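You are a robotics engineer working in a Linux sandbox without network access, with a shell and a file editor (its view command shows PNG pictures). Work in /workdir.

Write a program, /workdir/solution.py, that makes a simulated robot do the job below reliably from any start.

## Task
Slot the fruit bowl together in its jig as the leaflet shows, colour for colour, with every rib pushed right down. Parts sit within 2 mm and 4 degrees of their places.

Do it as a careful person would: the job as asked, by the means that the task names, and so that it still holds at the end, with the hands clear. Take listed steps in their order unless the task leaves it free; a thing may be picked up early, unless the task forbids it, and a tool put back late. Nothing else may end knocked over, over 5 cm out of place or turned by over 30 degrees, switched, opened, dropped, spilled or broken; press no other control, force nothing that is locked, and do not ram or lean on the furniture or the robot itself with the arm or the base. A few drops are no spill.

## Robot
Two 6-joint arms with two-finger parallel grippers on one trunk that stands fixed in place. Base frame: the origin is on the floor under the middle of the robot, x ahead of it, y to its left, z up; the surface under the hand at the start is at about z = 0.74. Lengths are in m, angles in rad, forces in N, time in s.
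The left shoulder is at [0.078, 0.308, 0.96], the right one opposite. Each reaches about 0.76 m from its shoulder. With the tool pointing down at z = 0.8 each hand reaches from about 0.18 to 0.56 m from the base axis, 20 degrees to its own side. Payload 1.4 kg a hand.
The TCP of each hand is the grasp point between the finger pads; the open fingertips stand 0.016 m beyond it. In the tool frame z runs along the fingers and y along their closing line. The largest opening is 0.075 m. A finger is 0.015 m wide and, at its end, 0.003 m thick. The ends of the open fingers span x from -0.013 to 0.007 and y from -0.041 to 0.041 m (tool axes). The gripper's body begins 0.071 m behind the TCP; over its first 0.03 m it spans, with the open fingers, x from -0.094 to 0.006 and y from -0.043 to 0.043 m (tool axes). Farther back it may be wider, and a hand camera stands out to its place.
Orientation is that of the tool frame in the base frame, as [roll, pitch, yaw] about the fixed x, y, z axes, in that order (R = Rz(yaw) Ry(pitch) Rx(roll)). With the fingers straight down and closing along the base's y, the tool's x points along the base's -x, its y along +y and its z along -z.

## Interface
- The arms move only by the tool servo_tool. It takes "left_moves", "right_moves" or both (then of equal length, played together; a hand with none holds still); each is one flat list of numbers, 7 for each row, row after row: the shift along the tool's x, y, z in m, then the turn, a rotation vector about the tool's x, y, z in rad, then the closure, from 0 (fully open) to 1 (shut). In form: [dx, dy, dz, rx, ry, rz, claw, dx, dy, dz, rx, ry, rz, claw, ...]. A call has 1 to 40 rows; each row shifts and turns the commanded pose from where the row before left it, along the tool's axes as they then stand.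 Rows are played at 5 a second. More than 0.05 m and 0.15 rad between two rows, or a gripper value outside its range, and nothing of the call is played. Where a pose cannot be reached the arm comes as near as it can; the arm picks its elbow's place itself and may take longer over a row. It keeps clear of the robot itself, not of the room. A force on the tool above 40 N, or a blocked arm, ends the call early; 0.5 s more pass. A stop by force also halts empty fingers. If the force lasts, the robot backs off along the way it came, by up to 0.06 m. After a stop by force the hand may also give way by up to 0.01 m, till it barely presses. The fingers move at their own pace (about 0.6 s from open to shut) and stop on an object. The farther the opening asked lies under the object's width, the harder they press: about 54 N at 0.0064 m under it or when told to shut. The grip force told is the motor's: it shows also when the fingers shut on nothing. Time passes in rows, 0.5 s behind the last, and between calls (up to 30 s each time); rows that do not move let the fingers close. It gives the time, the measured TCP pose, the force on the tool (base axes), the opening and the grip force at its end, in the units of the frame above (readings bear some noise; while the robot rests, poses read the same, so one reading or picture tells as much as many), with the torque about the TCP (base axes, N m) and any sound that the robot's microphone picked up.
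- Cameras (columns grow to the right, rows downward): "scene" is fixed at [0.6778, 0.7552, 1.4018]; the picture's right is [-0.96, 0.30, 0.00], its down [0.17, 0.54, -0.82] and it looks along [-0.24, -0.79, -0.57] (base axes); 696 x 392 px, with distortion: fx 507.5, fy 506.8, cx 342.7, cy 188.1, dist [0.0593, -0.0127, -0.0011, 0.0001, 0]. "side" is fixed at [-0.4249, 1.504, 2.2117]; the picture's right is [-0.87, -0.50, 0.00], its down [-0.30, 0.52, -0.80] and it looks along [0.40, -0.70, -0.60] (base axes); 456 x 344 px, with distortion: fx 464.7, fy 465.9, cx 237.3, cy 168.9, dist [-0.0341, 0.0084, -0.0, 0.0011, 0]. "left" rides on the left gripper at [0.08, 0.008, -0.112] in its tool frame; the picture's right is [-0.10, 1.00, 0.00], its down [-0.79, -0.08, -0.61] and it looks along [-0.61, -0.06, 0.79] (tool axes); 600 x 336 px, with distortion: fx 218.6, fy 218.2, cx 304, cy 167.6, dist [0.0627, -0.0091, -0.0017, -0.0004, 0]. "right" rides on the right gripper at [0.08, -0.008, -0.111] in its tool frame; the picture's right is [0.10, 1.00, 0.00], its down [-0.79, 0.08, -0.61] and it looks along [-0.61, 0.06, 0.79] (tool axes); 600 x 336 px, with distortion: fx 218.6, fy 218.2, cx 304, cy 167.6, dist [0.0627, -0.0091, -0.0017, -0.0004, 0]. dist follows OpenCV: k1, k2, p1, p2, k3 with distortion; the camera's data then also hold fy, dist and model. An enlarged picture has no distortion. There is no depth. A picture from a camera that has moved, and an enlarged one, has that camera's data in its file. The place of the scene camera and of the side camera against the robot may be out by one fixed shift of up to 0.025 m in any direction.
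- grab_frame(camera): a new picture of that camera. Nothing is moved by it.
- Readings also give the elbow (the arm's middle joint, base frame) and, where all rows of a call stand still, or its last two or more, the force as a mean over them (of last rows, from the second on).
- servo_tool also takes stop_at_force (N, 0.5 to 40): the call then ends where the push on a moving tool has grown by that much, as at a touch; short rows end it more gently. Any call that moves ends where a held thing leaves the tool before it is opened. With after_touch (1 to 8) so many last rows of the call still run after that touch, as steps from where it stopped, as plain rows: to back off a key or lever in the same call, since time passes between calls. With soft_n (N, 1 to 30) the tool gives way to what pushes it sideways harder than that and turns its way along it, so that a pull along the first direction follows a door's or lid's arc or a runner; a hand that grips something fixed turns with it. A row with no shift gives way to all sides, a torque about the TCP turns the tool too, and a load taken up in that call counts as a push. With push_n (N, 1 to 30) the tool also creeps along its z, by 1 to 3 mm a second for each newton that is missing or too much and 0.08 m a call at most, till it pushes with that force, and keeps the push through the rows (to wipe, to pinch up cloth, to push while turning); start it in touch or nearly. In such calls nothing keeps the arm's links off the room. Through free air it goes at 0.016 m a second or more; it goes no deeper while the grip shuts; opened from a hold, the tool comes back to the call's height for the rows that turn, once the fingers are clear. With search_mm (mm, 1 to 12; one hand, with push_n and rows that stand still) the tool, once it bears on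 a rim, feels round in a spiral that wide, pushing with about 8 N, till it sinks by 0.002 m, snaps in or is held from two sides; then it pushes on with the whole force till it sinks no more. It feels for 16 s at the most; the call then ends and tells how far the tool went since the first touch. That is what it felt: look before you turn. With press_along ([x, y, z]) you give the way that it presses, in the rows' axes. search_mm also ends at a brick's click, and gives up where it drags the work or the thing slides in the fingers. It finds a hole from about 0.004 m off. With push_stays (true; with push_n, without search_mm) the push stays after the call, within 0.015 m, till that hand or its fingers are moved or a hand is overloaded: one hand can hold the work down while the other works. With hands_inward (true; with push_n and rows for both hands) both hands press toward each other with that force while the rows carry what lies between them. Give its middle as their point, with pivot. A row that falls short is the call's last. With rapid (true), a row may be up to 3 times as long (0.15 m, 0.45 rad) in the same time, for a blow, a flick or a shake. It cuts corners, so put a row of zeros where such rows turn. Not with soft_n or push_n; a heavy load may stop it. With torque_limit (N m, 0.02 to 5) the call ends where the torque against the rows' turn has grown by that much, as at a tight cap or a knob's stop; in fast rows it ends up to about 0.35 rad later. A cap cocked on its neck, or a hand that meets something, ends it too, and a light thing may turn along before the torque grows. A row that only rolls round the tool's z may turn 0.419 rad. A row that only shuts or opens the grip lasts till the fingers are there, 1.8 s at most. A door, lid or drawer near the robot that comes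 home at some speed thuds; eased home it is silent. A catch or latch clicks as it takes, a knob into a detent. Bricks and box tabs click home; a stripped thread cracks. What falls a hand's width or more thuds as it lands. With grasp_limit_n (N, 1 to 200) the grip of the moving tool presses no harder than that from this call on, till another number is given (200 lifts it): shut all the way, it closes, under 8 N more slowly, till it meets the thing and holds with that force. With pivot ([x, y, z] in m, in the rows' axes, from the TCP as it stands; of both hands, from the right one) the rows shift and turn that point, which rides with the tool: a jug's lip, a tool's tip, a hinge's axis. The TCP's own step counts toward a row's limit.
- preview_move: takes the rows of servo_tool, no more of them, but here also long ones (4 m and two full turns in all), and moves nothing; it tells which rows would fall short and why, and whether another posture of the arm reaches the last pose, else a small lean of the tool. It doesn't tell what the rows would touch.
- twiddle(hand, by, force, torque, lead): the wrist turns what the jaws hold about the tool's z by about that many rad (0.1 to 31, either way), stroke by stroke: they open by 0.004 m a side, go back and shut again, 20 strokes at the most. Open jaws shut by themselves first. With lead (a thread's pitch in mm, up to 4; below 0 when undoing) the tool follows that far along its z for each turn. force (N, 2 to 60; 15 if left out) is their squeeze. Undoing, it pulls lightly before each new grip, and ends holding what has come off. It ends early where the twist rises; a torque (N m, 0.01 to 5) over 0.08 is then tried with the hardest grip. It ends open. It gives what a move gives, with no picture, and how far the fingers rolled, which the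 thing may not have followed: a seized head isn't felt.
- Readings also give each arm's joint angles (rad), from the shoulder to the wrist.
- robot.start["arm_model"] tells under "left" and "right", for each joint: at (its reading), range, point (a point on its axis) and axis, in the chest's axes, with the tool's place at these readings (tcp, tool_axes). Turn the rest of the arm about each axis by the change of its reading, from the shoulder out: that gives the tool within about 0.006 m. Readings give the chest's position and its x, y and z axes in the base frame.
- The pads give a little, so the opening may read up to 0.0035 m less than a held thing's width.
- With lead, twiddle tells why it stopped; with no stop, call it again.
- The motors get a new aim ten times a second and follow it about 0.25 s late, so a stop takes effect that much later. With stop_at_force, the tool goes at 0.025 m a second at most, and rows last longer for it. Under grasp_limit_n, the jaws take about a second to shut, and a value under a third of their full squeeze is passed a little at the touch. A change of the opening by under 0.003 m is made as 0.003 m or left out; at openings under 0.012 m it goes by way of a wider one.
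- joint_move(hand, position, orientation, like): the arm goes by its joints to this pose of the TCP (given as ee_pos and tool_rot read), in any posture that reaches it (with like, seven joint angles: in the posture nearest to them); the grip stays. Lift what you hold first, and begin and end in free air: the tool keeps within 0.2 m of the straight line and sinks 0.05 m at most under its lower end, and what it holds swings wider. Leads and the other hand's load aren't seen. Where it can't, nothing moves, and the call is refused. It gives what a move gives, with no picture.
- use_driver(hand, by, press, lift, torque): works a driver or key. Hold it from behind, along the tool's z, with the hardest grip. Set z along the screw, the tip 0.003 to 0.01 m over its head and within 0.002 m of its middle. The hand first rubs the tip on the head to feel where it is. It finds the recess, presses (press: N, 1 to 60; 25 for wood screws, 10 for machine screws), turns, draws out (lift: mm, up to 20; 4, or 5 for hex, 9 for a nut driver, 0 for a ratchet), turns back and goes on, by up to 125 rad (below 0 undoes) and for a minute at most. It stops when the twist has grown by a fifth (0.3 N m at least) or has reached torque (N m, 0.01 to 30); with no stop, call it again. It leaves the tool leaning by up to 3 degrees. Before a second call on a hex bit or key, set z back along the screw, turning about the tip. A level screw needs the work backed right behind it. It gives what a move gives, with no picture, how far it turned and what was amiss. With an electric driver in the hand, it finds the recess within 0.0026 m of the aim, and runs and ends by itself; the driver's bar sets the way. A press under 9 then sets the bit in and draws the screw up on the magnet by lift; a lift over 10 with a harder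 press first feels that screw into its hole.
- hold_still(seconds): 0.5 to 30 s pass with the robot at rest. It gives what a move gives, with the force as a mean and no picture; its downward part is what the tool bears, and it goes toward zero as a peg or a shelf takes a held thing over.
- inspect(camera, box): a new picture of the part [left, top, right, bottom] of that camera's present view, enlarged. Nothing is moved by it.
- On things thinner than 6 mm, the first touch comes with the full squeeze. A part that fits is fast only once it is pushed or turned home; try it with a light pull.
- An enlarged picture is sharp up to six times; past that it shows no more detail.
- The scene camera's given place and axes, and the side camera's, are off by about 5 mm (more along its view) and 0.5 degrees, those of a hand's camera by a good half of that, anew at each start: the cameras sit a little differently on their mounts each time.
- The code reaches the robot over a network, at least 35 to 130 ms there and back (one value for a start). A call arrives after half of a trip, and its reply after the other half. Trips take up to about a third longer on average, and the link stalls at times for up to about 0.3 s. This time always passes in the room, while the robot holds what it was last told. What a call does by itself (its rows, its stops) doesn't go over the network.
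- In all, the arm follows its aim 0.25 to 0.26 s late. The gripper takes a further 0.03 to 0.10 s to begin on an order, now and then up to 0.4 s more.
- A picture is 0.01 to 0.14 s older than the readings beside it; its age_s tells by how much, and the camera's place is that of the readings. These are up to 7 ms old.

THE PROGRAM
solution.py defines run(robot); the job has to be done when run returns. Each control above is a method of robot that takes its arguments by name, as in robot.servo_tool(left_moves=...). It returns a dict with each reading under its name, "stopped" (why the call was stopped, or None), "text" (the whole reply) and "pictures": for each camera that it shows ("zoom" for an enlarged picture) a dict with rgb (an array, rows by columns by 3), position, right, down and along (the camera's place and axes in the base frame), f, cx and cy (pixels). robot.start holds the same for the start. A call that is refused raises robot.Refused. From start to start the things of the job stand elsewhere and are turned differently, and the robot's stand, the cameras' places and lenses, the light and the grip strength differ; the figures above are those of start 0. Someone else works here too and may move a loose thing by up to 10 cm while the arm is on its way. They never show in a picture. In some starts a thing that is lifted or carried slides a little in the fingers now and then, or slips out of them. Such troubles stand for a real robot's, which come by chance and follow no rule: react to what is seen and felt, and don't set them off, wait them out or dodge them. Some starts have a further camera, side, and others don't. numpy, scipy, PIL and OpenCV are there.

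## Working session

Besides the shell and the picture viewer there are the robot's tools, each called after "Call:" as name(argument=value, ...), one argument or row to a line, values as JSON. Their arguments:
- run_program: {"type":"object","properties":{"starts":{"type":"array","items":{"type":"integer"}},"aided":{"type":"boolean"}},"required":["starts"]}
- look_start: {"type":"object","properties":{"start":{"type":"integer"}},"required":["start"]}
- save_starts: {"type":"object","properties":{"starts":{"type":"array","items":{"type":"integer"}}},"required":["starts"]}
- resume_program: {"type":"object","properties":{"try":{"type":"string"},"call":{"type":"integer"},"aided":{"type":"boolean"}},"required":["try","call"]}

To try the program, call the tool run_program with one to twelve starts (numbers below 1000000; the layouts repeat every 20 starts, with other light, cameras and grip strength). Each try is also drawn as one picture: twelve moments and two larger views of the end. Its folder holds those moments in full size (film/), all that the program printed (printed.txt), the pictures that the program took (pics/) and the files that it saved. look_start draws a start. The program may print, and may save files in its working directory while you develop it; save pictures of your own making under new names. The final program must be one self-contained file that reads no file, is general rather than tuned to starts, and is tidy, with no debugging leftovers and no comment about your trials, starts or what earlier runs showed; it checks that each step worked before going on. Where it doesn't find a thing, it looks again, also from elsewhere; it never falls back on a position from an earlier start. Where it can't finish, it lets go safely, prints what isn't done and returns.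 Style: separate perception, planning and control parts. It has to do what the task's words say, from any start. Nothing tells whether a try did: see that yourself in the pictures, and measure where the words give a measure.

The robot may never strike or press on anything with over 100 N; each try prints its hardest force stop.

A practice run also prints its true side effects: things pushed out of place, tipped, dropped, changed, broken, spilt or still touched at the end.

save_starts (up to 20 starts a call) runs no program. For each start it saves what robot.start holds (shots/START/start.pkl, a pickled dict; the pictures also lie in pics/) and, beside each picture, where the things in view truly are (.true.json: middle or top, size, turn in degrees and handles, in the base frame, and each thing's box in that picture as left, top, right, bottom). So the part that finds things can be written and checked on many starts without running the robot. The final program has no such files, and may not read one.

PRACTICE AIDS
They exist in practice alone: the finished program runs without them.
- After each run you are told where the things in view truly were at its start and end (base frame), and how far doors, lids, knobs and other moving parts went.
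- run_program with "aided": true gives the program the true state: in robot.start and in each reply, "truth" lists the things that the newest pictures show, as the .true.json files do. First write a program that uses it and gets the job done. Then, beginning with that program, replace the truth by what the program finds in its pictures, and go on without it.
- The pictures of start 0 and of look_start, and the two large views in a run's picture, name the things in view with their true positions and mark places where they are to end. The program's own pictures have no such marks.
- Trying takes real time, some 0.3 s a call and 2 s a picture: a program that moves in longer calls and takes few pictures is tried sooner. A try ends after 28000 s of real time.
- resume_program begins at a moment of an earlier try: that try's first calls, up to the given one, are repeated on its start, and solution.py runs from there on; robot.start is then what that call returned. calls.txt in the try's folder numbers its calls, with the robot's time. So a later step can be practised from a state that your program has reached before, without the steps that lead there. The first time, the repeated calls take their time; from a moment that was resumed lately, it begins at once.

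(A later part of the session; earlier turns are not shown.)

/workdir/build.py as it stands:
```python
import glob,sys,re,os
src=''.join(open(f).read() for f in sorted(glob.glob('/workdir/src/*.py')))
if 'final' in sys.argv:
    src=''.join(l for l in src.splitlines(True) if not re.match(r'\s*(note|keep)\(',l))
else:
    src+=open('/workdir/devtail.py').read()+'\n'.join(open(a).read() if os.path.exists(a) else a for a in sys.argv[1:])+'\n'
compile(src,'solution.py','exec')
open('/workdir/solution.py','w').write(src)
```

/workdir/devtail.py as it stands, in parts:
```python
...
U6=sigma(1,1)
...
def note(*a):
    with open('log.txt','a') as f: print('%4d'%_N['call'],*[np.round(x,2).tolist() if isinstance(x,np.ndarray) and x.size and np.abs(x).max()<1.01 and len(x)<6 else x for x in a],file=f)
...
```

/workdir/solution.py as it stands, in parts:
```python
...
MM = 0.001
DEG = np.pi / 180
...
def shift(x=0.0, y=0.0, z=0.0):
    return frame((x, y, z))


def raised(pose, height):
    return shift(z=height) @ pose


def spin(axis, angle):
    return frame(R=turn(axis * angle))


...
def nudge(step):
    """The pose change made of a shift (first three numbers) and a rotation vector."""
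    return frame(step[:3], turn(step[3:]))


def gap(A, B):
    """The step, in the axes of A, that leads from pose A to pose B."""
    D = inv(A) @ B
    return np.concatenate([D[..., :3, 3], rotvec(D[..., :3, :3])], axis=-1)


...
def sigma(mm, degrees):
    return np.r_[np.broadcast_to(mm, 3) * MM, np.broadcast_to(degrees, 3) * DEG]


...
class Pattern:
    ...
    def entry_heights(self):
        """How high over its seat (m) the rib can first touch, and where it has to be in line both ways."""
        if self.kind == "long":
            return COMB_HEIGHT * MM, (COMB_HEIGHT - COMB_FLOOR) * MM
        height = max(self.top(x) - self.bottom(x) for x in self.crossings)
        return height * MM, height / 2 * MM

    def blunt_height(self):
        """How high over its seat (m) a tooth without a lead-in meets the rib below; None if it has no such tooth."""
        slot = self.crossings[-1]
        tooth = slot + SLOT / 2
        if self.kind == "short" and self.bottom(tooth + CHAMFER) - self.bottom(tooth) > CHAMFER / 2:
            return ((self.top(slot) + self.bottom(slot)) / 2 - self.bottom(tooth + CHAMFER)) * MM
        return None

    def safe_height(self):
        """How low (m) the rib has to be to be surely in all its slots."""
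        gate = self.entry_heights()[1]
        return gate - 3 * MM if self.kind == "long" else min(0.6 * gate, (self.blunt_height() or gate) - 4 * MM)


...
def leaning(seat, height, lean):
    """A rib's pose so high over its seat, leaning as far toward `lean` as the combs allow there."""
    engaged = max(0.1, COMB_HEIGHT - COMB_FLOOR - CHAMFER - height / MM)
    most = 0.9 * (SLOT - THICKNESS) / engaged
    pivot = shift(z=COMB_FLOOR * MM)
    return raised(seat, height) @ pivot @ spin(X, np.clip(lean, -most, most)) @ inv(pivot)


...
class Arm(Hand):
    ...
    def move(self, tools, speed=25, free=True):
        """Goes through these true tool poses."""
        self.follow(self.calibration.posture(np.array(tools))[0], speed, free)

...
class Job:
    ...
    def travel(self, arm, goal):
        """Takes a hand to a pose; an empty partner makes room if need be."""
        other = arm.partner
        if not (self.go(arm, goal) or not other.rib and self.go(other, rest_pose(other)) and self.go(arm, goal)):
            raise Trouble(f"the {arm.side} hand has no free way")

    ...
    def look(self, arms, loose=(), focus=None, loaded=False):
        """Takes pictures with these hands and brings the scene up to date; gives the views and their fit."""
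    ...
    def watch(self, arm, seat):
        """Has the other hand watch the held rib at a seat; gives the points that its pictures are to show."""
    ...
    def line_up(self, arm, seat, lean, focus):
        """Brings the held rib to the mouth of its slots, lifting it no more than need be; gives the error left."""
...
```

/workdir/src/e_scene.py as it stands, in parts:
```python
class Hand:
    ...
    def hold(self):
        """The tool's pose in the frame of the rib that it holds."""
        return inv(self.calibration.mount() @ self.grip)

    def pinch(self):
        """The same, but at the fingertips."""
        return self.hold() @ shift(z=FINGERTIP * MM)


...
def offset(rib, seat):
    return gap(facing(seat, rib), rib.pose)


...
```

```bash
cd /workdir && cat > exp/saw2.py <<'EOF'
def _way(seat,rows): return [raised(seat,h*MM)@shift(x=x*MM,y=y*MM)@spin(Y,p*DEG) for h,x,y,p in rows]
def _wave(top,end,half,x=0,y=0,p=0,xph=0,ramp=False):
    hs=np.arange(top,end-0.01,-half/2);k=np.arange(len(hs));ph=k*np.pi/2
    return [(27.5,0,0,0)]+[(h,x*np.sin(a+xph),y*np.cos(a),p*np.sin(a)) for h,a in zip(hs,ph)]+[(end-1.5,0,0,0),(7,0,0,0)]
_old=[(27.5,0,0,0),(24,0,0,0)]+[(h,1.5*(-1)**k,0,0) for k,h in enumerate(np.arange(22.7,12.6,-1.5))]+[(11,0,0,0),(7,0,0,0)]
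_hook=[(27.5,0,0,0),(22,0,0,0)]
for _k,_h in enumerate((19,16.5,14,11.5)):
    _s=(-1)**_k;_hook+=[(_h+1.25,2*_s,0,0),(_h,2*_s,0,2*_s),(_h,-2*_s,0,2*_s)]
_hook+=[(10,0,0,0),(7,0,0,0)]
_STRAT={'old':(_old,2),'straight':([(27.5,0,0,0),(20,0,0,0),(7,0,0,0)],3),'saw2':(_wave(23,11,1.2,p=2),3),'saw2y':(_wave(23,11,1.2,p=2,y=2),3),
        'hook':(_hook,3),'saw3':(_wave(22,10,2,p=3),4)}
def _cycles(job,arm,seat,focus,rounds):
    rib=arm.rib;res={};names=list(_STRAT);rng=np.random.default_rng(int(abs(job.robot.start['left_ee_pos'][0])*1e5)+int(abs(job.robot.start['left_ft_force'][0])*1e3))
    first=arm.pinch()
    try:
      for name in [n for _ in range(rounds) for n in rng.permutation(names)]:
        rows,speed=_STRAT[name]
        if offset(rib,seat)[2]<27*MM:
            arm.move(_way(seat,[(offset(rib,seat)[2]/MM+2,0,0,0),(23,0,0,0)])@arm.hold(),4,free=False)
            arm.move(_way(seat,[(23,2,0,0),(23,-2,0,0),(23,0,0,0),(29,0,0,0)])@arm.hold(),3,free=False)
        error=job.line_up(arm,seat,0,focus)
        kept=nudge(np.clip(error,-2*job.IN_LINE,2*job.IN_LINE)*(1,1,0,1,0,1))@arm.hold();before=arm.pinch()
        arm.move([p@kept for p in _way(seat,rows)],speed,free=False)
        with contextlib.suppress(Trouble): job.look(job.arms,focus=focus,loaded=True)
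        e=gap(seat,rib.pose);res.setdefault(name,[]).append('%.0f/%.1f'%(e[2]/MM,e[4]/DEG))
        note('TRIAL',name,e/U6,'slid',gap(before,arm.pinch())[[0,2,4]]/U6[[0,2,4]],'from',error/U6)
        if (np.abs(gap(first,arm.pinch()))>sigma(8,10)).any(): note('DRIFTED');break
    finally:
      note('RESULT',res)
_set_in=Job.set_in;_done=[]
def _hooked(job,arm,seat,lean):
    rib=arm.rib
    if rib.pattern.blunt_height() and not _done:
        _done.append(1);first,gate=rib.pattern.entry_heights()
        job.travel(arm,leaning(seat,first+25*MM,lean)@arm.hold())
        _cycles(job,arm,seat,job.watch(arm,seat),3)
    return _set_in(job,arm,seat,lean)
Job.set_in=_hooked
EOF
python3 build.py exp/saw2.py && python3 - <<'EOF'
import importlib.util,sys
sp=importlib.util.spec_from_file_location('s','/workdir/solution.py');s=importlib.util.module_from_spec(sp);sp.loader.exec_module(s)
import numpy as np
for k,(r,v) in s._STRAT.items(): print(k,len(r),np.round(r[:7],1).tolist())
for p in s.PATTERNS: print(p.name,p.entry_heights(),p.blunt_height(),p.safe_height())
EOF
sed -n 1,222p src/e_scene.py
```

```text
old 11 [[27.5, 0.0, 0.0, 0.0], [24.0, 0.0, 0.0, 0.0], [22.7, 1.5, 0.0, 0.0], [21.2, -1.5, 0.0, 0.0], [19.7, 1.5, 0.0, 0.0], [18.2, -1.5, 0.0, 0.0], [16.7, 1.5, 0.0, 0.0]]
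straight 3 [[27.5, 0.0, 0.0, 0.0], [20.0, 0.0, 0.0, 0.0], [7.0, 0.0, 0.0, 0.0]]
saw2 24 [[27.5, 0.0, 0.0, 0.0], [23.0, 0.0, 0.0, 0.0], [22.4, 0.0, 0.0, 2.0], [21.8, 0.0, -0.0, 0.0], [21.2, -0.0, -0.0, -2.0], [20.6, -0.0, 0.0, -0.0], [20.0, 0.0, 0.0, 2.0]]
saw2y 24 [[27.5, 0.0, 0.0, 0.0], [23.0, 0.0, 2.0, 0.0], [22.4, 0.0, 0.0, 2.0], [21.8, 0.0, -2.0, 0.0], [21.2, -0.0, -0.0, -2.0], [20.6, -0.0, 2.0, -0.0], [20.0, 0.0, 0.0, 2.0]]
hook 16 [[27.5, 0.0, 0.0, 0.0], [22.0, 0.0, 0.0, 0.0], [20.2, 2.0, 0.0, 0.0], [19.0, 2.0, 0.0, 2.0], [19.0, -2.0, 0.0, 2.0], [17.8, -2.0, 0.0, 0.0], [16.5, -2.0, 0.0, -2.0]]
saw3 16 [[27.5, 0.0, 0.0, 0.0], [22.0, 0.0, 0.0, 0.0], [21.0, 0.0, 0.0, 3.0], [20.0, 0.0, -0.0, 0.0], [19.0, -0.0, -0.0, -3.0], [18.0, -0.0, 0.0, -0.0], [17.0, 0.0, 0.0, 3.0]]
long walnut rib (0.02, 0.011800000000000001) None 0.008800000000000002
long padauk rib (0.02, 0.011800000000000001) None 0.008800000000000002
long maple rib (0.02, 0.011800000000000001) None 0.008800000000000002
short walnut rib (np.float64(0.048299668377424804), np.float64(0.024149834188712402)) None 0.01448990051322744
short padauk rib (np.float64(0.04889296285701047), np.float64(0.024446481428505234)) None 0.014667888857103139
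short oak rib (np.float64(0.0528378505918421), np.float64(0.02641892529592105)) None 0.01585135517755263
short maple rib (np.float64(0.05340165406795189), np.float64(0.026700827033975943)) 0.017985667411973636 0.013985667411973636
class Hand:
    """Where one gripper, its camera and the rib in it are thought to be."""

    def __init__(self, start, side):
        self.side, self.outward = side, 1 if side == "left" else -1
        self.chain = Chain(start, side)
        self.read(start)
        self.camera = start["pictures"][side]
        self.calibration = Calibration(self.chain, inv(self.chain.forward(self.q)) @ camera_pose(self.camera), self.q)
        self.eye, self.body = Body(), Body(modelled=False)
        self.opening = WIDEST
        self.partner = self.rib = self.grip = None
        self.update()

    def read(self, reply):
        self.reading = reply[f"{self.side}_ee_pos"], reply[f"{self.side}_tool_rot"]
        self.angles = reply[f"{self.side}_joint angles"]
        self.width = round(reply[f"{self.side}_width"] / MM + 0.7)
        tool = frame(self.reading[0], Rotation.from_euler("xyz", self.reading[1]).as_matrix())
        self.q = self.chain.posture(tool, np.array(self.angles)[self.chain.used])

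    def update(self):
        """Puts the camera, the gripper and its load where the joints now say."""
        self.calibration.moved(self.q)
        self.eye.pose = self.calibration.eye()
        self.follow_eye()
        if self.rib:
            self.rib.pose = self.eye.pose @ self.grip

    def follow_eye(self):
        self.body.pose = self.eye.pose @ inv(self.calibration.mount())
        self.body.solids = gripper(self.opening or self.width).solids

    def hold(self):
        """The tool's pose in the frame of the rib that it holds."""
        return inv(self.calibration.mount() @ self.grip)

    def pinch(self):
        """The same, but at the fingertips."""
        return self.hold() @ shift(z=FINGERTIP * MM)


# ======================================================================================
# Perception: keeping track of the scene
# ======================================================================================

# The doubt about a held rib, in the tool's axes, and about one that was set in.
SLIDING, STEADY, BY_EDGES = sigma((3, 1, 3), (0.8, 3, 0.8)), sigma((0.3, 1, 0.3), (0.8, 0.2, 0.8)), sigma(3, 3)
SEATED = sigma((0.6, 0.6, 2.5), (1.2, 1, 0.3))
# The parts of a step, in the tool's axes, by which a rib can slide between the fingers.
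IN_PLANE = np.array([1, 0, 1, 0, 1, 0])


def face_on(rib, views):
    """Those of the views that show the rib's face and not just its edge."""
    eyes = [carry(inv(rib.pose), view.eye.pose[:3, 3]) for view in views]
    return [view for view, eye in zip(views, eyes) if abs(eye[1]) > 0.3 * np.linalg.norm(eye)]


def facing(seat, rib):
    """The seat, turned the way round that the rib stands."""
    return seat if seat[:3, 0] @ rib.pose[:3, 0] > 0 else seat @ FLIP


def offset(rib, seat):
    return gap(facing(seat, rib), rib.pose)


def stands_in(rib, seat):
    """Whether the rib stands in the row of slots of this seat, however high or cocked."""
    error = np.abs(offset(rib, seat))
    return error[2] - 0.085 * error[4] < rib.pattern.entry_heights()[0] and (error < sigma((60, 5, 99), (12, 15, 3))).all()


def is_in_slots(rib, seat):
    return (np.abs(offset(rib, seat)) < sigma((3, 3, 0.9 * rib.pattern.entry_heights()[1] / MM), (10, 10, 2))).all()


def is_home(rib, seat):
    error = np.abs(offset(rib, seat))
    return (error < sigma(1.5, (3.6, 1, 1))).all() and error[2] + error[4] * 0.1 < 1.7 * MM


class Scene:
    """What is known of the jig, the racks and the ribs. The jig's place anchors all the rest."""

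    # A screen, in the jig's frame, that keeps the hands off the leaflet standing behind the jig.
    SCREEN = np.concatenate([grid(134 + z / 2, range(-300, 231, 10), z) for z in range(0, 260, 10)])

    def __init__(self, hands):
        self.hands = hands
        self.jig, self.racks, self.ribs, self.seats = None, {}, [], {}

    def things(self, but=None):
        return [self.jig, *self.racks.values()] + [rib for rib in self.ribs if rib is not but and not rib.lost]

    def bodies(self):
        return self.things() + [hand.body for hand in self.hands]

    def obstacles(self, but=None):
        """Points on all things but this rib."""
        points = [body.points() for body in self.things(but)] + [carry(self.jig.pose, self.SCREEN)]
        for body in (self.jig, *self.racks.values()):
            x, y, _ = body.solids[0].corners.max(0) / MM
            points.append(carry(body.pose, grid(np.arange(-x, x, 3), np.arange(-y, y, 3), 0)))
        return np.concatenate(points)

    def vacancies(self):
        """The (pattern, seat) pairs that are still to be filled, in the leaflet's order."""
        places = [(pattern, self.jig.pose @ seat) for pattern in PATTERNS for seat in pattern.seats()]
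        return [(pattern, seat) for pattern, seat in places
                if not any(np.allclose(seat[:3, 3], taken[:3, 3]) for taken in self.seats.values())]

    def lose(self, ribs):
        for rib in ribs:
            rib.lost = True
            self.seats.pop(rib, None)

    def row_of(self, rib):
        """The seat, right or wrong, in whose slots the rib stands; None if there is none."""
        seats = [self.jig.pose @ seat for pattern in PATTERNS if pattern.kind == rib.pattern.kind for seat in pattern.seats()]
        return next((facing(seat, rib) for seat in seats if stands_in(rib, seat)), None)

    def orient(self, hand, view):
        """Finds a hand's camera against the things known, even if it is some degrees off; says if that worked."""
        told, known = hand.eye.pose, self.things(hand.rib)
        motions = told @ steps(0, 0, 0, range(-10, 11), range(-10, 11), range(-6, 7, 2)) @ inv(told)
        found = []
        for hand.eye.pose in best_apart(inv(motions) @ told, search(view, self.bodies(), known, motions, 3), 4, 1, 2.5):
            fit = Fit([view], known + [hand.body], [Belief(hand.eye, sigma(20, 4))], (8, 6, 4, 3), hand.follow_eye)
            found.append((fit.support(*known), hand.eye.pose, fit.covariance_of(hand.eye)))
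        support, pose, covariance = max(found, key=lambda entry: entry[0])
        note("orient", hand.side, np.array([entry[0] for entry in found]), gap(told, pose) / U6)
        if support > 0.62:
            hand.calibration.learn(pose, covariance)
        hand.update()
        return support > 0.62

    def regrip(self, hand, views):
        """Finds a rib that has slid in the fingers; says if that worked."""
        rib, pinch = hand.rib, hand.pinch()
        start = rib.pose @ pinch
        for reach, turns in ((range(-24, 25, 3), range(-30, 31, 2)), (range(-48, 49, 4), range(-70, 71, 2))):
            poses = start @ steps(reach, 0, reach, 0, turns, 0) @ inv(pinch)
            support = hunt(views, self.bodies(), rib, poses, sigma(3, 2), margin=0.08)
            if support > 0.45:
                break
        note(" slid", gap(hand.eye.pose @ hand.grip, rib.pose) / U6)
        if by_faces(pinch):
            rib.pose = start @ nudge(gap(start, rib.pose @ pinch) * IN_PLANE) @ inv(pinch)
        if support > 0.3:
            hand.grip = inv(hand.eye.pose) @ rib.pose
        return support > 0.3

    def fit(self, hands, views, loose, loaded):
        beliefs = [Belief(body, spread) for body, spread in loose]
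        for hand in hands:
            doubt = np.maximum(2 * hand.calibration.doubt(), sigma(1.5, 0.4))
            beliefs.append(Belief(hand.eye, sigma(5, 1.2) if loaded and hand.rib else doubt))
            if hand.rib:
                spread = BY_EDGES if not by_faces(hand.hold()) else SLIDING if face_on(hand.rib, views) else STEADY
                beliefs.append(Belief(hand.rib, spread, hand.eye, hand.pinch()))
        return Fit(views, self.bodies(), beliefs, (10, 6, 4, 3), lambda: [hand.follow_eye() for hand in hands])

    def fix(self, hands, views, loose=(), loaded=False):
        """Fixes these hands' cameras, a held rib and the loose (body, doubt) pairs in their views.

        Gives the fit, or None if the pictures don't show what is expected. A `loaded` hand is
        bent by what it presses on, so nothing is learnt of its joints.
        """
        keep("before", self)
        holder = next((hand for hand in hands if hand.rib), None)
        rib = holder and holder.rib
        fit = self.fit(hands, views, loose, loaded)
        astray = [(hand, view) for hand, view in zip(hands, views) if fit.belies(self.things(rib), hand.eye, 0.4)]
        slid = rib and (fit.belies([rib], None, 0.4) or any(fit.belies([rib], view.eye, 0.55) for view in face_on(rib, views)))
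        if astray or slid:
            found = all(self.orient(hand, view) for hand, view in astray) and (not rib or self.regrip(holder, views))
            for hand in hands:
                hand.update()
            if not found:
                return None
            fit = self.fit(hands, views, loose, loaded)
        keep("after", self, views, fit)
        for hand in hands:
            note(" eye", hand.side, gap(hand.calibration.eye(), hand.eye.pose) / U6, "sup %.2f" % fit.support(*self.things(rib), eye=hand.eye))
            if hand.rib:
                note(" grip", gap(hand.eye.pose @ hand.grip, rib.pose) / U6, "sup", np.array([fit.support(rib, eye=a.eye) for a in hands]), "doubt", fit.doubt(rib) / U6)
                hand.grip = inv(hand.eye.pose) @ rib.pose
            if not (loaded and hand.rib):
                hand.calibration.learn(hand.eye.pose, fit.covariance_of(hand.eye))
                hand.update()
        return fit

    def add_rack(self, view, middle):
        """Looks for a rack not yet found, with its ribs, near this point of the table."""
        found = [find_rack(view, middle, kind, self.bodies()) + (kind,) for kind in KINDS]
        support, rack, ribs, kind = max(found, key=lambda entry: entry[0])
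        if support > 0.55 and kind not in self.racks:
            self.racks[kind] = rack
            self.ribs += ribs

    def strays(self, views):
        """Checks the ribs that were set in; gives for each that isn't home how well its pose is borne out."""
        for rib, seat in self.seats.items():
            rib.pose = seat
        fit = self.fix(self.hands, views, [(rib, SEATED) for rib in self.seats])
        if fit is None:
            return None
        strays = {}
        for rib, seat in self.seats.items():
            support = fit.support(rib)
            if support < 0.5:
                lifts = steps(0, 0, range(0, 46, 3), 0, np.arange(-9, 10, 1.5), 0)
                support = hunt(views, self.bodies(), rib, seat @ lifts, SEATED, margin=0.12)
            if support < 0.3 or not is_home(rib, seat):
                strays[rib] = support
                note("STRAY", rib.pattern.name, offset(rib, seat) / U6, "%.2f" % support)
        note("CHECK", list(self.seats)[-1].pattern.name, offset(list(self.seats)[-1], list(self.seats.values())[-1]) / U6, "sup", np.array([fit.support(rib) for rib in self.seats]).round(2) * 100, "z", np.array([offset(*e)[2] for e in self.seats.items()]) / MM)
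        return strays
```

Call:
run_program(
  starts=[160,161,162,163,165,166,171,172,173,174,175,177],
)

```text
start 160: the program ran to its end; ended at 1214 s after 896 calls; force stops 0; side effects: none; picture: runs/025_start160/film.png
truly, at the start (base frame, m): long maple rib middle [0.558, 0.203, 0.785], turned -6.0 degrees; long padauk rib middle [0.568, 0.298, 0.785], turned -6.0 degrees; long walnut rib middle [0.551, 0.139, 0.785], turned -6.0 degrees; long walnut rib middle [0.561, 0.235, 0.785], turned -6.0 degrees; long padauk rib middle [0.555, 0.171, 0.785], turned -6.0 degrees; long maple rib middle [0.565, 0.267, 0.785], turned -6.0 degrees; short maple rib middle [0.499, -0.356, 0.785], turned -6.0 degrees; short oak rib middle [0.509, -0.26, 0.784], turned -6.0 degrees; short padauk rib middle [0.493, -0.42, 0.784], turned -6.0 degrees; short walnut rib middle [0.506, -0.292, 0.784], turned -6.0 degrees; short padauk rib middle [0.513, -0.229, 0.784], turned -6.0 degrees; short oak rib middle [0.496, -0.388, 0.784], turned -6.0 degrees; short maple rib middle [0.503, -0.324, 0.785], turned -6.0 degrees
truly, at the end (base frame, m): long maple rib middle [0.616, -0.053, 0.785], turned -96.0 degrees; long padauk rib middle [0.481, -0.04, 0.785], turned -96.0 degrees; long walnut rib middle [0.549, -0.047, 0.785], turned -96.0 degrees; long walnut rib middle [0.515, -0.043, 0.785], turned -96.0 degrees; long padauk rib middle [0.583, -0.05, 0.785], turned -96.0 degrees; long maple rib middle [0.447, -0.036, 0.785], turned -96.0 degrees; short maple rib middle [0.521, -0.146, 0.785], turned -6.0 degrees; short oak rib middle [0.539, 0.023, 0.784], turned -6.0 degrees; short padauk rib middle [0.528, -0.079, 0.784], turned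 -6.0 degrees; short walnut rib middle [0.532, -0.045, 0.784], turned -6.0 degrees; short padauk rib middle [0.535, -0.011, 0.784], turned -6.0 degrees; short oak rib middle [0.525, -0.112, 0.784], turned -6.0 degrees; short maple rib middle [0.542, 0.057, 0.785], turned 174.0 degrees
The bowl is together, with every rib right down.

start 161: the program ran to its end; ended at 1391 s after 1003 calls; force stops 0; side effects: none; picture: runs/025_start161/film.png
truly, at the start (base frame, m): long maple rib middle [0.558, 0.153, 0.785], turned -6.0 degrees; long padauk rib middle [0.568, 0.248, 0.785], turned -6.0 degrees; long walnut rib middle [0.551, 0.089, 0.785], turned -6.0 degrees; long walnut rib middle [0.561, 0.185, 0.785], turned -6.0 degrees; long padauk rib middle [0.555, 0.121, 0.785], turned -6.0 degrees; long maple rib middle [0.565, 0.217, 0.785], turned -6.0 degrees; short maple rib middle [0.499, -0.406, 0.785], turned -6.0 degrees; short oak rib middle [0.509, -0.31, 0.784], turned -6.0 degrees; short padauk rib middle [0.493, -0.47, 0.784], turned -6.0 degrees; short walnut rib middle [0.506, -0.342, 0.784], turned -6.0 degrees; short padauk rib middle [0.513, -0.279, 0.784], turned -6.0 degrees; short oak rib middle [0.496, -0.438, 0.784], turned -6.0 degrees; short maple rib middle [0.503, -0.374, 0.785], turned -6.0 degrees
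truly, at the end (base frame, m): long maple rib middle [0.616, -0.104, 0.785], turned -96.0 degrees; long padauk rib middle [0.481, -0.089, 0.785], turned -96.0 degrees; long walnut rib middle [0.515, -0.093, 0.785], turned -96.0 degrees; long walnut rib middle [0.549, -0.097, 0.785], turned -96.0 degrees; long padauk rib middle [0.582, -0.1, 0.785], turned -96.0 degrees; long maple rib middle [0.447, -0.085, 0.785], turned -96.0 degrees; short maple rib middle [0.522, -0.196, 0.785], turned -6.0 degrees; short oak rib middle [0.539, -0.027, 0.784], turned -6.0 degrees; short padauk rib middle [0.529, -0.128, 0.784], turned -6.0 degrees; short walnut rib middle [0.532, -0.095, 0.784], turned -6.0 degrees; short padauk rib middle [0.535, -0.061, 0.784], turned -6.0 degrees; short oak rib middle [0.525, -0.162, 0.784], turned -6.0 degrees; short maple rib middle [0.542, 0.007, 0.785], turned -6.0 degrees
Trying again: the short maple rib does not go into its slots.
The bowl is together, with every rib right down.

start 162: the program ran to its end; ended at 2806 s after 1758 calls; force stops 0; side effects: none; picture: runs/025_start162/film.png
truly, at the start (base frame, m): long maple rib middle [0.558, 0.203, 0.785], turned -6.0 degrees; long padauk rib middle [0.568, 0.298, 0.785], turned -6.0 degrees; long walnut rib middle [0.551, 0.139, 0.785], turned -6.0 degrees; long walnut rib middle [0.561, 0.235, 0.785], turned -6.0 degrees; long padauk rib middle [0.555, 0.171, 0.785], turned -6.0 degrees; long maple rib middle [0.565, 0.267, 0.785], turned -6.0 degrees; short maple rib middle [0.499, -0.356, 0.785], turned -6.0 degrees; short oak rib middle [0.509, -0.26, 0.784], turned -6.0 degrees; short padauk rib middle [0.493, -0.42, 0.784], turned -6.0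 degrees; short walnut rib middle [0.506, -0.292, 0.784], turned -6.0 degrees; short padauk rib middle [0.513, -0.229, 0.784], turned -6.0 degrees; short oak rib middle [0.496, -0.388, 0.784], turned -6.0 degrees; short maple rib middle [0.503, -0.324, 0.785], turned -6.0 degrees
truly, at the end (base frame, m): long maple rib middle [0.558, 0.203, 0.785], turned -6.0 degrees; long padauk rib middle [0.568, 0.298, 0.785], turned -6.0 degrees; long walnut rib middle [0.551, 0.139, 0.785], turned -6.0 degrees; long walnut rib middle [0.561, 0.235, 0.785], turned -6.0 degrees; long padauk rib middle [0.515, -0.043, 0.785], turned -96.0 degrees; long maple rib middle [0.565, 0.267, 0.785], turned -6.0 degrees; short maple rib middle [0.499, -0.356, 0.785], turned -6.0 degrees; short oak rib middle [0.509, -0.26, 0.784], turned -6.0 degrees; short padauk rib middle [0.493, -0.42, 0.784], turned -6.0 degrees; short walnut rib middle [0.506, -0.292, 0.784], turned -6.0 degrees; short padauk rib middle [0.513, -0.229, 0.784], turned -6.0 degrees; short oak rib middle [0.496, -0.388, 0.784], turned -6.0 degrees; short maple rib middle [0.503, -0.324, 0.785], turned -6.0 degrees
Trying again: the long walnut rib is not right down.
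Trying again: the long walnut rib is not right down.
Trying again: the long walnut rib is not right down.
Trying again: the long walnut rib is not right down.
Trying again: the long walnut rib is not right down.
Trying again: the long walnut rib is not right down.
Trying again: the long walnut rib does not go into its slots.
Trying again: the long walnut rib is not right down.
Trying again: the long walnut rib is not right down.
Trying again: the long walnut rib is not right down.
Trying again: the long walnut rib is not right down.
Trying again: the long walnut rib is not right down.
Trying again: the long walnut rib is not right down.
Trying again: the long walnut rib is not right down.
Trying again: the long walnut rib is not right down.
The bowl is not finished: the long walnut rib is not right down. 0 of its 13 ribs are set in.

start 163: the program ran to its end; ended at 1835 s after 1127 calls; force stops 0; side effects: none; picture: runs/025_start163/film.png
truly, at the start (base frame, m): long maple rib middle [0.558, 0.203, 0.785], turned -6.0 degrees; long padauk rib middle [0.568, 0.298, 0.785], turned -6.0 degrees; long walnut rib middle [0.551, 0.139, 0.785], turned -6.0 degrees; long walnut rib middle [0.561, 0.235, 0.785], turned -6.0 degrees; long padauk rib middle [0.555, 0.171, 0.785], turned -6.0 degrees; long maple rib middle [0.565, 0.267, 0.785], turned -6.0 degrees; short maple rib middle [0.499, -0.356, 0.785], turned -6.0 degrees; short oak rib middle [0.509, -0.26, 0.784], turned -6.0 degrees; short padauk rib middle [0.493, -0.42, 0.784], turned -6.0 degrees; short walnut rib middle [0.506, -0.292, 0.784], turned -6.0 degrees; short padauk rib middle [0.513, -0.229, 0.784], turned -6.0 degrees; short oak rib middle [0.496, -0.388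, 0.784], turned -6.0 degrees; short maple rib middle [0.503, -0.324, 0.785], turned -6.0 degrees
truly, at the end (base frame, m): long maple rib middle [0.616, -0.053, 0.785], turned -96.0 degrees; long padauk rib middle [0.481, -0.039, 0.785], turned -96.0 degrees; long walnut rib middle [0.549, -0.046, 0.785], turned -96.0 degrees; long walnut rib middle [0.515, -0.043, 0.785], turned -96.0 degrees; long padauk rib middle [0.583, -0.05, 0.785], turned -96.0 degrees; long maple rib middle [0.447, -0.036, 0.785], turned -96.0 degrees; short maple rib middle [0.522, -0.146, 0.785], turned -6.0 degrees; short oak rib middle [0.539, 0.023, 0.784], turned -6.0 degrees; short padauk rib middle [0.528, -0.079, 0.784], turned -6.0 degrees; short walnut rib middle [0.532, -0.045, 0.784], turned -6.0 degrees; short padauk rib middle [0.535, -0.011, 0.784], turned -6.0 degrees; short oak rib middle [0.525, -0.112, 0.784], turned -6.0 degrees; short maple rib middle [0.542, 0.057, 0.785], turned 174.0 degrees
Trying again: the short maple rib does not go into its slots.
Trying again: the short maple rib does not go into its slots.
Trying again: the short maple rib does not go into its slots.
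Trying again: the short maple rib does not go into its slots.
Trying again: the short maple rib does not go into its slots.
Trying again: the short maple rib is not right down.
Trying again: the short maple rib does not go into its slots.
The bowl is together, with every rib right down.

start 165: the program ran to its end; ended at 1758 s after 1181 calls; force stops 0; side effects: none; picture: runs/025_start165/film.png
truly, at the start (base frame, m): long maple rib middle [0.558, 0.203, 0.785], turned -6.0 degrees; long padauk rib middle [0.568, 0.298, 0.785], turned -6.0 degrees; long walnut rib middle [0.551, 0.139, 0.785], turned -6.0 degrees; long walnut rib middle [0.561, 0.235, 0.785], turned -6.0 degrees; long padauk rib middle [0.555, 0.171, 0.785], turned -6.0 degrees; long maple rib middle [0.565, 0.267, 0.785], turned -6.0 degrees; short maple rib middle [0.499, -0.356, 0.785], turned -6.0 degrees; short oak rib middle [0.509, -0.26, 0.784], turned -6.0 degrees; short padauk rib middle [0.493, -0.42, 0.784], turned -6.0 degrees; short walnut rib middle [0.506, -0.292, 0.784], turned -6.0 degrees; short padauk rib middle [0.513, -0.229, 0.784], turned -6.0 degrees; short oak rib middle [0.496, -0.388, 0.784], turned -6.0 degrees; short maple rib middle [0.503, -0.324, 0.785], turned -6.0 degrees
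truly, at the end (base frame, m): long maple rib middle [0.616, -0.053, 0.785], turned -96.0 degrees; long padauk rib middle [0.481, -0.04, 0.785], turned -96.0 degrees; long walnut rib middle [0.549, -0.047, 0.785], turned -96.0 degrees; long walnut rib middle [0.515, -0.043, 0.785], turned -96.0 degrees; long padauk rib middle [0.583, -0.05, 0.785], turned -96.0 degrees; long maple rib middle [0.447, -0.036, 0.785], turned -96.0 degrees; short maple rib middle [0.542, 0.056, 0.785], turned 174.0 degrees; short oak rib middle [0.539, 0.023, 0.784], turned -6.0 degrees; short padauk rib middle [0.528, -0.078, 0.784], turned -6.0 degrees; short walnut rib middle [0.532, -0.045, 0.784], turned -6.0 degrees; short padauk rib middle [0.535, -0.011, 0.784], turned -6.0 degrees; short oak rib middle [0.525, -0.112, 0.784], turned -6.0 degrees; short maple rib middle [0.522, -0.146, 0.785], turned -6.0 degrees
Trying again: the long maple rib slid in the left hand.
Trying again: the short maple rib does not go into its slots.
Trying again: the short maple rib does not go into its slots.
The bowl is together, with every rib right down.

start 166: the program ran to its end; ended at 1081 s after 792 calls; force stops 0; side effects: none; picture: runs/025_start166/film.png
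truly, at the start (base frame, m): long maple rib middle [0.558, 0.103, 0.785], turned -6.0 degrees; long padauk rib middle [0.568, 0.198, 0.785], turned -6.0 degrees; long walnut rib middle [0.551, 0.039, 0.785], turned -6.0 degrees; long walnut rib middle [0.561, 0.135, 0.785], turned -6.0 degrees; long padauk rib middle [0.555, 0.071, 0.785], turned -6.0 degrees; long maple rib middle [0.565, 0.167, 0.785], turned -6.0 degrees; short maple rib middle [0.499, -0.456, 0.785], turned -6.0 degrees; short oak rib middle [0.509, -0.36, 0.784], turned -6.0 degrees; short padauk rib middle [0.493, -0.52, 0.784], turned -6.0 degrees; short walnut rib middle [0.506, -0.392, 0.784], turned -6.0 degrees; short padauk rib middle [0.513, -0.329, 0.784], turned -6.0 degrees; short oak rib middle [0.496, -0.488, 0.784], turned -6.0 degrees; short maple rib middle [0.503, -0.424, 0.785], turned -6.0 degrees; bow tie middle [0.384, 0.761, 0.748], turned -84.0 degrees
truly, at the end (base frame, m): long maple rib middle [0.616, -0.154, 0.785], turned -96.0 degrees; long padauk rib middle [0.481, -0.139, 0.785], turned -96.0 degrees; long walnut rib middle [0.515, -0.143, 0.785], turned 84.0 degrees; long walnut rib middle [0.549, -0.146, 0.785], turned -96.0 degrees; long padauk rib middle [0.583, -0.15, 0.785], turned -96.0 degrees; long maple rib middle [0.447, -0.135, 0.785], turned -96.0 degrees; short maple rib middle [0.521, -0.246, 0.785], turned -6.0 degrees; short oak rib middle [0.539, -0.077, 0.784], turned -6.0 degrees; short padauk rib middle [0.528, -0.179, 0.784], turned -6.0 degrees; short walnut rib middle [0.532, -0.145, 0.784], turned -6.0 degrees; short padauk rib middle [0.535, -0.111, 0.784], turned -6.0 degrees; short oak rib middle [0.525, -0.212, 0.784], turned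 -6.0 degrees; short maple rib middle [0.542, -0.043, 0.785], turned -6.0 degrees
The bowl is together, with every rib right down.

start 171: the program ran to its end; ended at 1386 s after 858 calls; force stops 0; side effects: none; picture: runs/025_start171/film.png
truly, at the start (base frame, m): long maple rib middle [0.558, 0.103, 0.785], turned -6.0 degrees; long padauk rib middle [0.568, 0.198, 0.785], turned -6.0 degrees; long walnut rib middle [0.551, 0.039, 0.785], turned -6.0 degrees; long walnut rib middle [0.561, 0.135, 0.785], turned -6.0 degrees; long padauk rib middle [0.555, 0.071, 0.785], turned -6.0 degrees; long maple rib middle [0.565, 0.167, 0.785], turned -6.0 degrees; short maple rib middle [0.499, -0.456, 0.785], turned -6.0 degrees; short oak rib middle [0.509, -0.36, 0.784], turned -6.0 degrees; short padauk rib middle [0.493, -0.52, 0.784], turned -6.0 degrees; short walnut rib middle [0.506, -0.392, 0.784], turned -6.0 degrees; short padauk rib middle [0.513, -0.329, 0.784], turned -6.0 degrees; short oak rib middle [0.496, -0.488, 0.784], turned -6.0 degrees; short maple rib middle [0.503, -0.424, 0.785], turned -6.0 degrees; bow tie middle [0.384, 0.761, 0.748], turned -84.0 degrees
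truly, at the end (base frame, m): long maple rib middle [0.616, -0.153, 0.785], turned 84.0 degrees; long padauk rib middle [0.481, -0.139, 0.785], turned -96.0 degrees; long walnut rib middle [0.515, -0.143, 0.785], turned 84.0 degrees; long walnut rib middle [0.549, -0.146, 0.785], turned -96.0 degrees; long padauk rib middle [0.582, -0.15, 0.785], turned -96.0 degrees; long maple rib middle [0.447, -0.136, 0.785], turned -96.0 degrees; short maple rib middle [0.521, -0.246, 0.785], turned -6.0 degrees; short oak rib middle [0.539, -0.077, 0.784], turned -6.0 degrees; short padauk rib middle [0.528, -0.178, 0.784], turned -6.0 degrees; short walnut rib middle [0.532, -0.145, 0.784], turned -6.0 degrees; short padauk rib middle [0.536, -0.111, 0.784], turned -6.0 degrees; short oak rib middle [0.525, -0.212, 0.784], turned -6.0 degrees; short maple rib middle [0.542, -0.043, 0.785], turned -6.0 degrees
The bowl is together, with every rib right down.

start 172: the program ran to its end; ended at 1572 s after 993 calls; force stops 0; side effects: none; picture: runs/025_start172/film.png
truly, at the start (base frame, m): long maple rib middle [0.558, 0.103, 0.785], turned -6.0 degrees; long padauk rib middle [0.568, 0.199, 0.785], turned -6.0 degrees; long walnut rib middle [0.551, 0.04, 0.785], turned -6.0 degrees; long walnut rib middle [0.561, 0.135, 0.785], turned -6.0 degrees; long padauk rib middle [0.555, 0.071, 0.785], turned -6.0 degrees; long maple rib middle [0.565, 0.167, 0.785], turned -6.0 degrees; short maple rib middle [0.499, -0.456, 0.785], turned -6.0 degrees; short oak rib middle [0.509, -0.36, 0.784], turned -6.0 degrees; short padauk rib middle [0.493, -0.519, 0.784], turned -6.0 degrees; short walnut rib middle [0.506, -0.392, 0.784], turned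 -6.0 degrees; short padauk rib middle [0.513, -0.328, 0.784], turned -6.0 degrees; short oak rib middle [0.496, -0.488, 0.784], turned -6.0 degrees; short maple rib middle [0.503, -0.424, 0.785], turned -6.0 degrees; bow tie middle [0.383, 0.761, 0.748], turned -84.0 degrees
truly, at the end (base frame, m): long maple rib middle [0.616, -0.153, 0.785], turned 84.0 degrees; long padauk rib middle [0.481, -0.139, 0.785], turned -96.0 degrees; long walnut rib middle [0.515, -0.143, 0.785], turned 84.0 degrees; long walnut rib middle [0.549, -0.146, 0.785], turned -96.0 degrees; long padauk rib middle [0.583, -0.15, 0.785], turned -96.0 degrees; long maple rib middle [0.447, -0.136, 0.785], turned -96.0 degrees; short maple rib middle [0.521, -0.246, 0.785], turned -6.0 degrees; short oak rib middle [0.539, -0.077, 0.784], turned -6.0 degrees; short padauk rib middle [0.528, -0.178, 0.784], turned -6.0 degrees; short walnut rib middle [0.532, -0.144, 0.784], turned -6.0 degrees; short padauk rib middle [0.536, -0.111, 0.784], turned -6.0 degrees; short oak rib middle [0.525, -0.212, 0.784], turned -6.0 degrees; short maple rib middle [0.543, -0.043, 0.785], turned -6.0 degrees
Trying again: the long maple rib slid in the left hand.
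The bowl is together, with every rib right down.

start 173: the program ran to its end; ended at 1526 s after 1129 calls; force stops 0; side effects: none; picture: runs/025_start173/film.png
truly, at the start (base frame, m): long maple rib middle [0.558, 0.153, 0.785], turned -6.0 degrees; long padauk rib middle [0.568, 0.248, 0.785], turned -6.0 degrees; long walnut rib middle [0.551, 0.089, 0.785], turned -6.0 degrees; long walnut rib middle [0.561, 0.185, 0.785], turned -6.0 degrees; long padauk rib middle [0.555, 0.121, 0.785], turned -6.0 degrees; long maple rib middle [0.565, 0.217, 0.785], turned -6.0 degrees; short maple rib middle [0.499, -0.406, 0.785], turned -6.0 degrees; short oak rib middle [0.509, -0.31, 0.784], turned -6.0 degrees; short padauk rib middle [0.493, -0.47, 0.784], turned -6.0 degrees; short walnut rib middle [0.506, -0.342, 0.784], turned -6.0 degrees; short padauk rib middle [0.513, -0.279, 0.784], turned -6.0 degrees; short oak rib middle [0.496, -0.438, 0.784], turned -6.0 degrees; short maple rib middle [0.503, -0.374, 0.785], turned -6.0 degrees
truly, at the end (base frame, m): long maple rib middle [0.616, -0.104, 0.785], turned -96.0 degrees; long padauk rib middle [0.481, -0.089, 0.785], turned -96.0 degrees; long walnut rib middle [0.549, -0.096, 0.785], turned -96.0 degrees; long walnut rib middle [0.515, -0.093, 0.785], turned -96.0 degrees; long padauk rib middle [0.583, -0.1, 0.785], turned -96.0 degrees; long maple rib middle [0.447, -0.086, 0.785], turned -96.0 degrees; short maple rib middle [0.522, -0.196, 0.785], turned -6.0 degrees; short oak rib middle [0.539, -0.027, 0.784], turned -6.0 degrees; short padauk rib middle [0.528, -0.128, 0.784], turned -6.0 degrees; short walnut rib middle [0.532, -0.095, 0.784], turned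 -6.0 degrees; short padauk rib middle [0.535, -0.061, 0.784], turned -6.0 degrees; short oak rib middle [0.525, -0.162, 0.784], turned -6.0 degrees; short maple rib middle [0.542, 0.007, 0.785], turned -6.0 degrees
The bowl is together, with every rib right down.

start 174: the program ran to its end; ended at 1391 s after 999 calls; force stops 0; side effects: none; picture: runs/025_start174/film.png
truly, at the start (base frame, m): long maple rib middle [0.558, 0.203, 0.785], turned -6.0 degrees; long padauk rib middle [0.568, 0.298, 0.785], turned -6.0 degrees; long walnut rib middle [0.551, 0.139, 0.785], turned -6.0 degrees; long walnut rib middle [0.561, 0.235, 0.785], turned -6.0 degrees; long padauk rib middle [0.555, 0.171, 0.785], turned -6.0 degrees; long maple rib middle [0.565, 0.267, 0.785], turned -6.0 degrees; short maple rib middle [0.499, -0.356, 0.785], turned -6.0 degrees; short oak rib middle [0.509, -0.26, 0.784], turned -6.0 degrees; short padauk rib middle [0.493, -0.42, 0.784], turned -6.0 degrees; short walnut rib middle [0.506, -0.292, 0.784], turned -6.0 degrees; short padauk rib middle [0.513, -0.229, 0.784], turned -6.0 degrees; short oak rib middle [0.496, -0.388, 0.784], turned -6.0 degrees; short maple rib middle [0.503, -0.324, 0.785], turned -6.0 degrees
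truly, at the end (base frame, m): long maple rib middle [0.617, -0.053, 0.785], turned -96.0 degrees; long padauk rib middle [0.481, -0.039, 0.785], turned -96.0 degrees; long walnut rib middle [0.549, -0.046, 0.785], turned -96.0 degrees; long walnut rib middle [0.515, -0.043, 0.785], turned -96.0 degrees; long padauk rib middle [0.583, -0.05, 0.785], turned -96.0 degrees; long maple rib middle [0.448, -0.036, 0.785], turned -96.0 degrees; short maple rib middle [0.522, -0.146, 0.785], turned -6.0 degrees; short oak rib middle [0.539, 0.023, 0.784], turned -6.0 degrees; short padauk rib middle [0.529, -0.078, 0.784], turned -6.0 degrees; short walnut rib middle [0.532, -0.045, 0.784], turned -6.0 degrees; short padauk rib middle [0.535, -0.011, 0.784], turned -6.0 degrees; short oak rib middle [0.525, -0.112, 0.784], turned -6.0 degrees; short maple rib middle [0.542, 0.057, 0.785], turned 174.0 degrees
Trying again: the short maple rib does not go into its slots.
The bowl is together, with every rib right down.

start 175: the program ran to its end; ended at 1496 s after 985 calls; force stops 0; side effects: none; picture: runs/025_start175/film.png
truly, at the start (base frame, m): long maple rib middle [0.558, 0.203, 0.785], turned -6.0 degrees; long padauk rib middle [0.568, 0.298, 0.785], turned -6.0 degrees; long walnut rib middle [0.551, 0.139, 0.785], turned -6.0 degrees; long walnut rib middle [0.561, 0.235, 0.785], turned -6.0 degrees; long padauk rib middle [0.555, 0.171, 0.785], turned -6.0 degrees; long maple rib middle [0.565, 0.267, 0.785], turned -6.0 degrees; short maple rib middle [0.499, -0.356, 0.785], turned -6.0 degrees; short oak rib middle [0.509, -0.26, 0.784], turned -6.0 degrees; short padauk rib middle [0.493, -0.42, 0.784], turned -6.0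 degrees; short walnut rib middle [0.506, -0.292, 0.784], turned -6.0 degrees; short padauk rib middle [0.513, -0.229, 0.784], turned -6.0 degrees; short oak rib middle [0.496, -0.388, 0.784], turned -6.0 degrees; short maple rib middle [0.503, -0.324, 0.785], turned -6.0 degrees
truly, at the end (base frame, m): long maple rib middle [0.617, -0.054, 0.785], turned -96.0 degrees; long padauk rib middle [0.481, -0.04, 0.785], turned -96.0 degrees; long walnut rib middle [0.549, -0.047, 0.785], turned -96.0 degrees; long walnut rib middle [0.515, -0.043, 0.785], turned -96.0 degrees; long padauk rib middle [0.583, -0.05, 0.785], turned -96.0 degrees; long maple rib middle [0.447, -0.036, 0.785], turned -96.0 degrees; short maple rib middle [0.542, 0.056, 0.785], turned 174.0 degrees; short oak rib middle [0.539, 0.023, 0.784], turned -6.0 degrees; short padauk rib middle [0.528, -0.079, 0.784], turned -6.0 degrees; short walnut rib middle [0.532, -0.045, 0.784], turned -6.0 degrees; short padauk rib middle [0.535, -0.011, 0.784], turned -6.0 degrees; short oak rib middle [0.525, -0.112, 0.784], turned -6.0 degrees; short maple rib middle [0.521, -0.146, 0.785], turned -6.0 degrees
Trying again: the short maple rib does not go into its slots.
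Trying again: the short maple rib does not go into its slots.
The bowl is together, with every rib right down.

start 177: the program ran to its end; ended at 1359 s after 997 calls; force stops 0; side effects: none; picture: runs/025_start177/film.png
truly, at the start (base frame, m): long maple rib middle [0.558, 0.203, 0.785], turned -6.0 degrees; long padauk rib middle [0.568, 0.298, 0.785], turned -6.0 degrees; long walnut rib middle [0.551, 0.139, 0.785], turned -6.0 degrees; long walnut rib middle [0.561, 0.235, 0.785], turned -6.0 degrees; long padauk rib middle [0.555, 0.171, 0.785], turned -6.0 degrees; long maple rib middle [0.565, 0.267, 0.785], turned -6.0 degrees; short maple rib middle [0.499, -0.356, 0.785], turned -6.0 degrees; short oak rib middle [0.509, -0.26, 0.784], turned -6.0 degrees; short padauk rib middle [0.493, -0.42, 0.784], turned -6.0 degrees; short walnut rib middle [0.506, -0.292, 0.784], turned -6.0 degrees; short padauk rib middle [0.513, -0.229, 0.784], turned -6.0 degrees; short oak rib middle [0.496, -0.388, 0.784], turned -6.0 degrees; short maple rib middle [0.503, -0.324, 0.785], turned -6.0 degrees
truly, at the end (base frame, m): long maple rib middle [0.617, -0.053, 0.785], turned -96.0 degrees; long padauk rib middle [0.481, -0.039, 0.785], turned -96.0 degrees; long walnut rib middle [0.515, -0.043, 0.785], turned -96.0 degrees; long walnut rib middle [0.549, -0.046, 0.785], turned -96.0 degrees; long padauk rib middle [0.583, -0.05, 0.785], turned -96.0 degrees; long maple rib middle [0.447, -0.036, 0.785], turned -96.0 degrees; short maple rib middle [0.521, -0.146, 0.785], turned -6.0 degrees; short oak rib middle [0.539, 0.023, 0.784], turned -6.0 degrees; short padauk rib middle [0.528, -0.078, 0.784], turned -6.0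 degrees; short walnut rib middle [0.532, -0.045, 0.784], turned -6.0 degrees; short padauk rib middle [0.536, -0.011, 0.784], turned -6.0 degrees; short oak rib middle [0.525, -0.112, 0.784], turned -6.0 degrees; short maple rib middle [0.543, 0.057, 0.785], turned 174.0 degrees
Trying again: the long maple rib slid in the left hand.
The bowl is together, with every rib right down.
```

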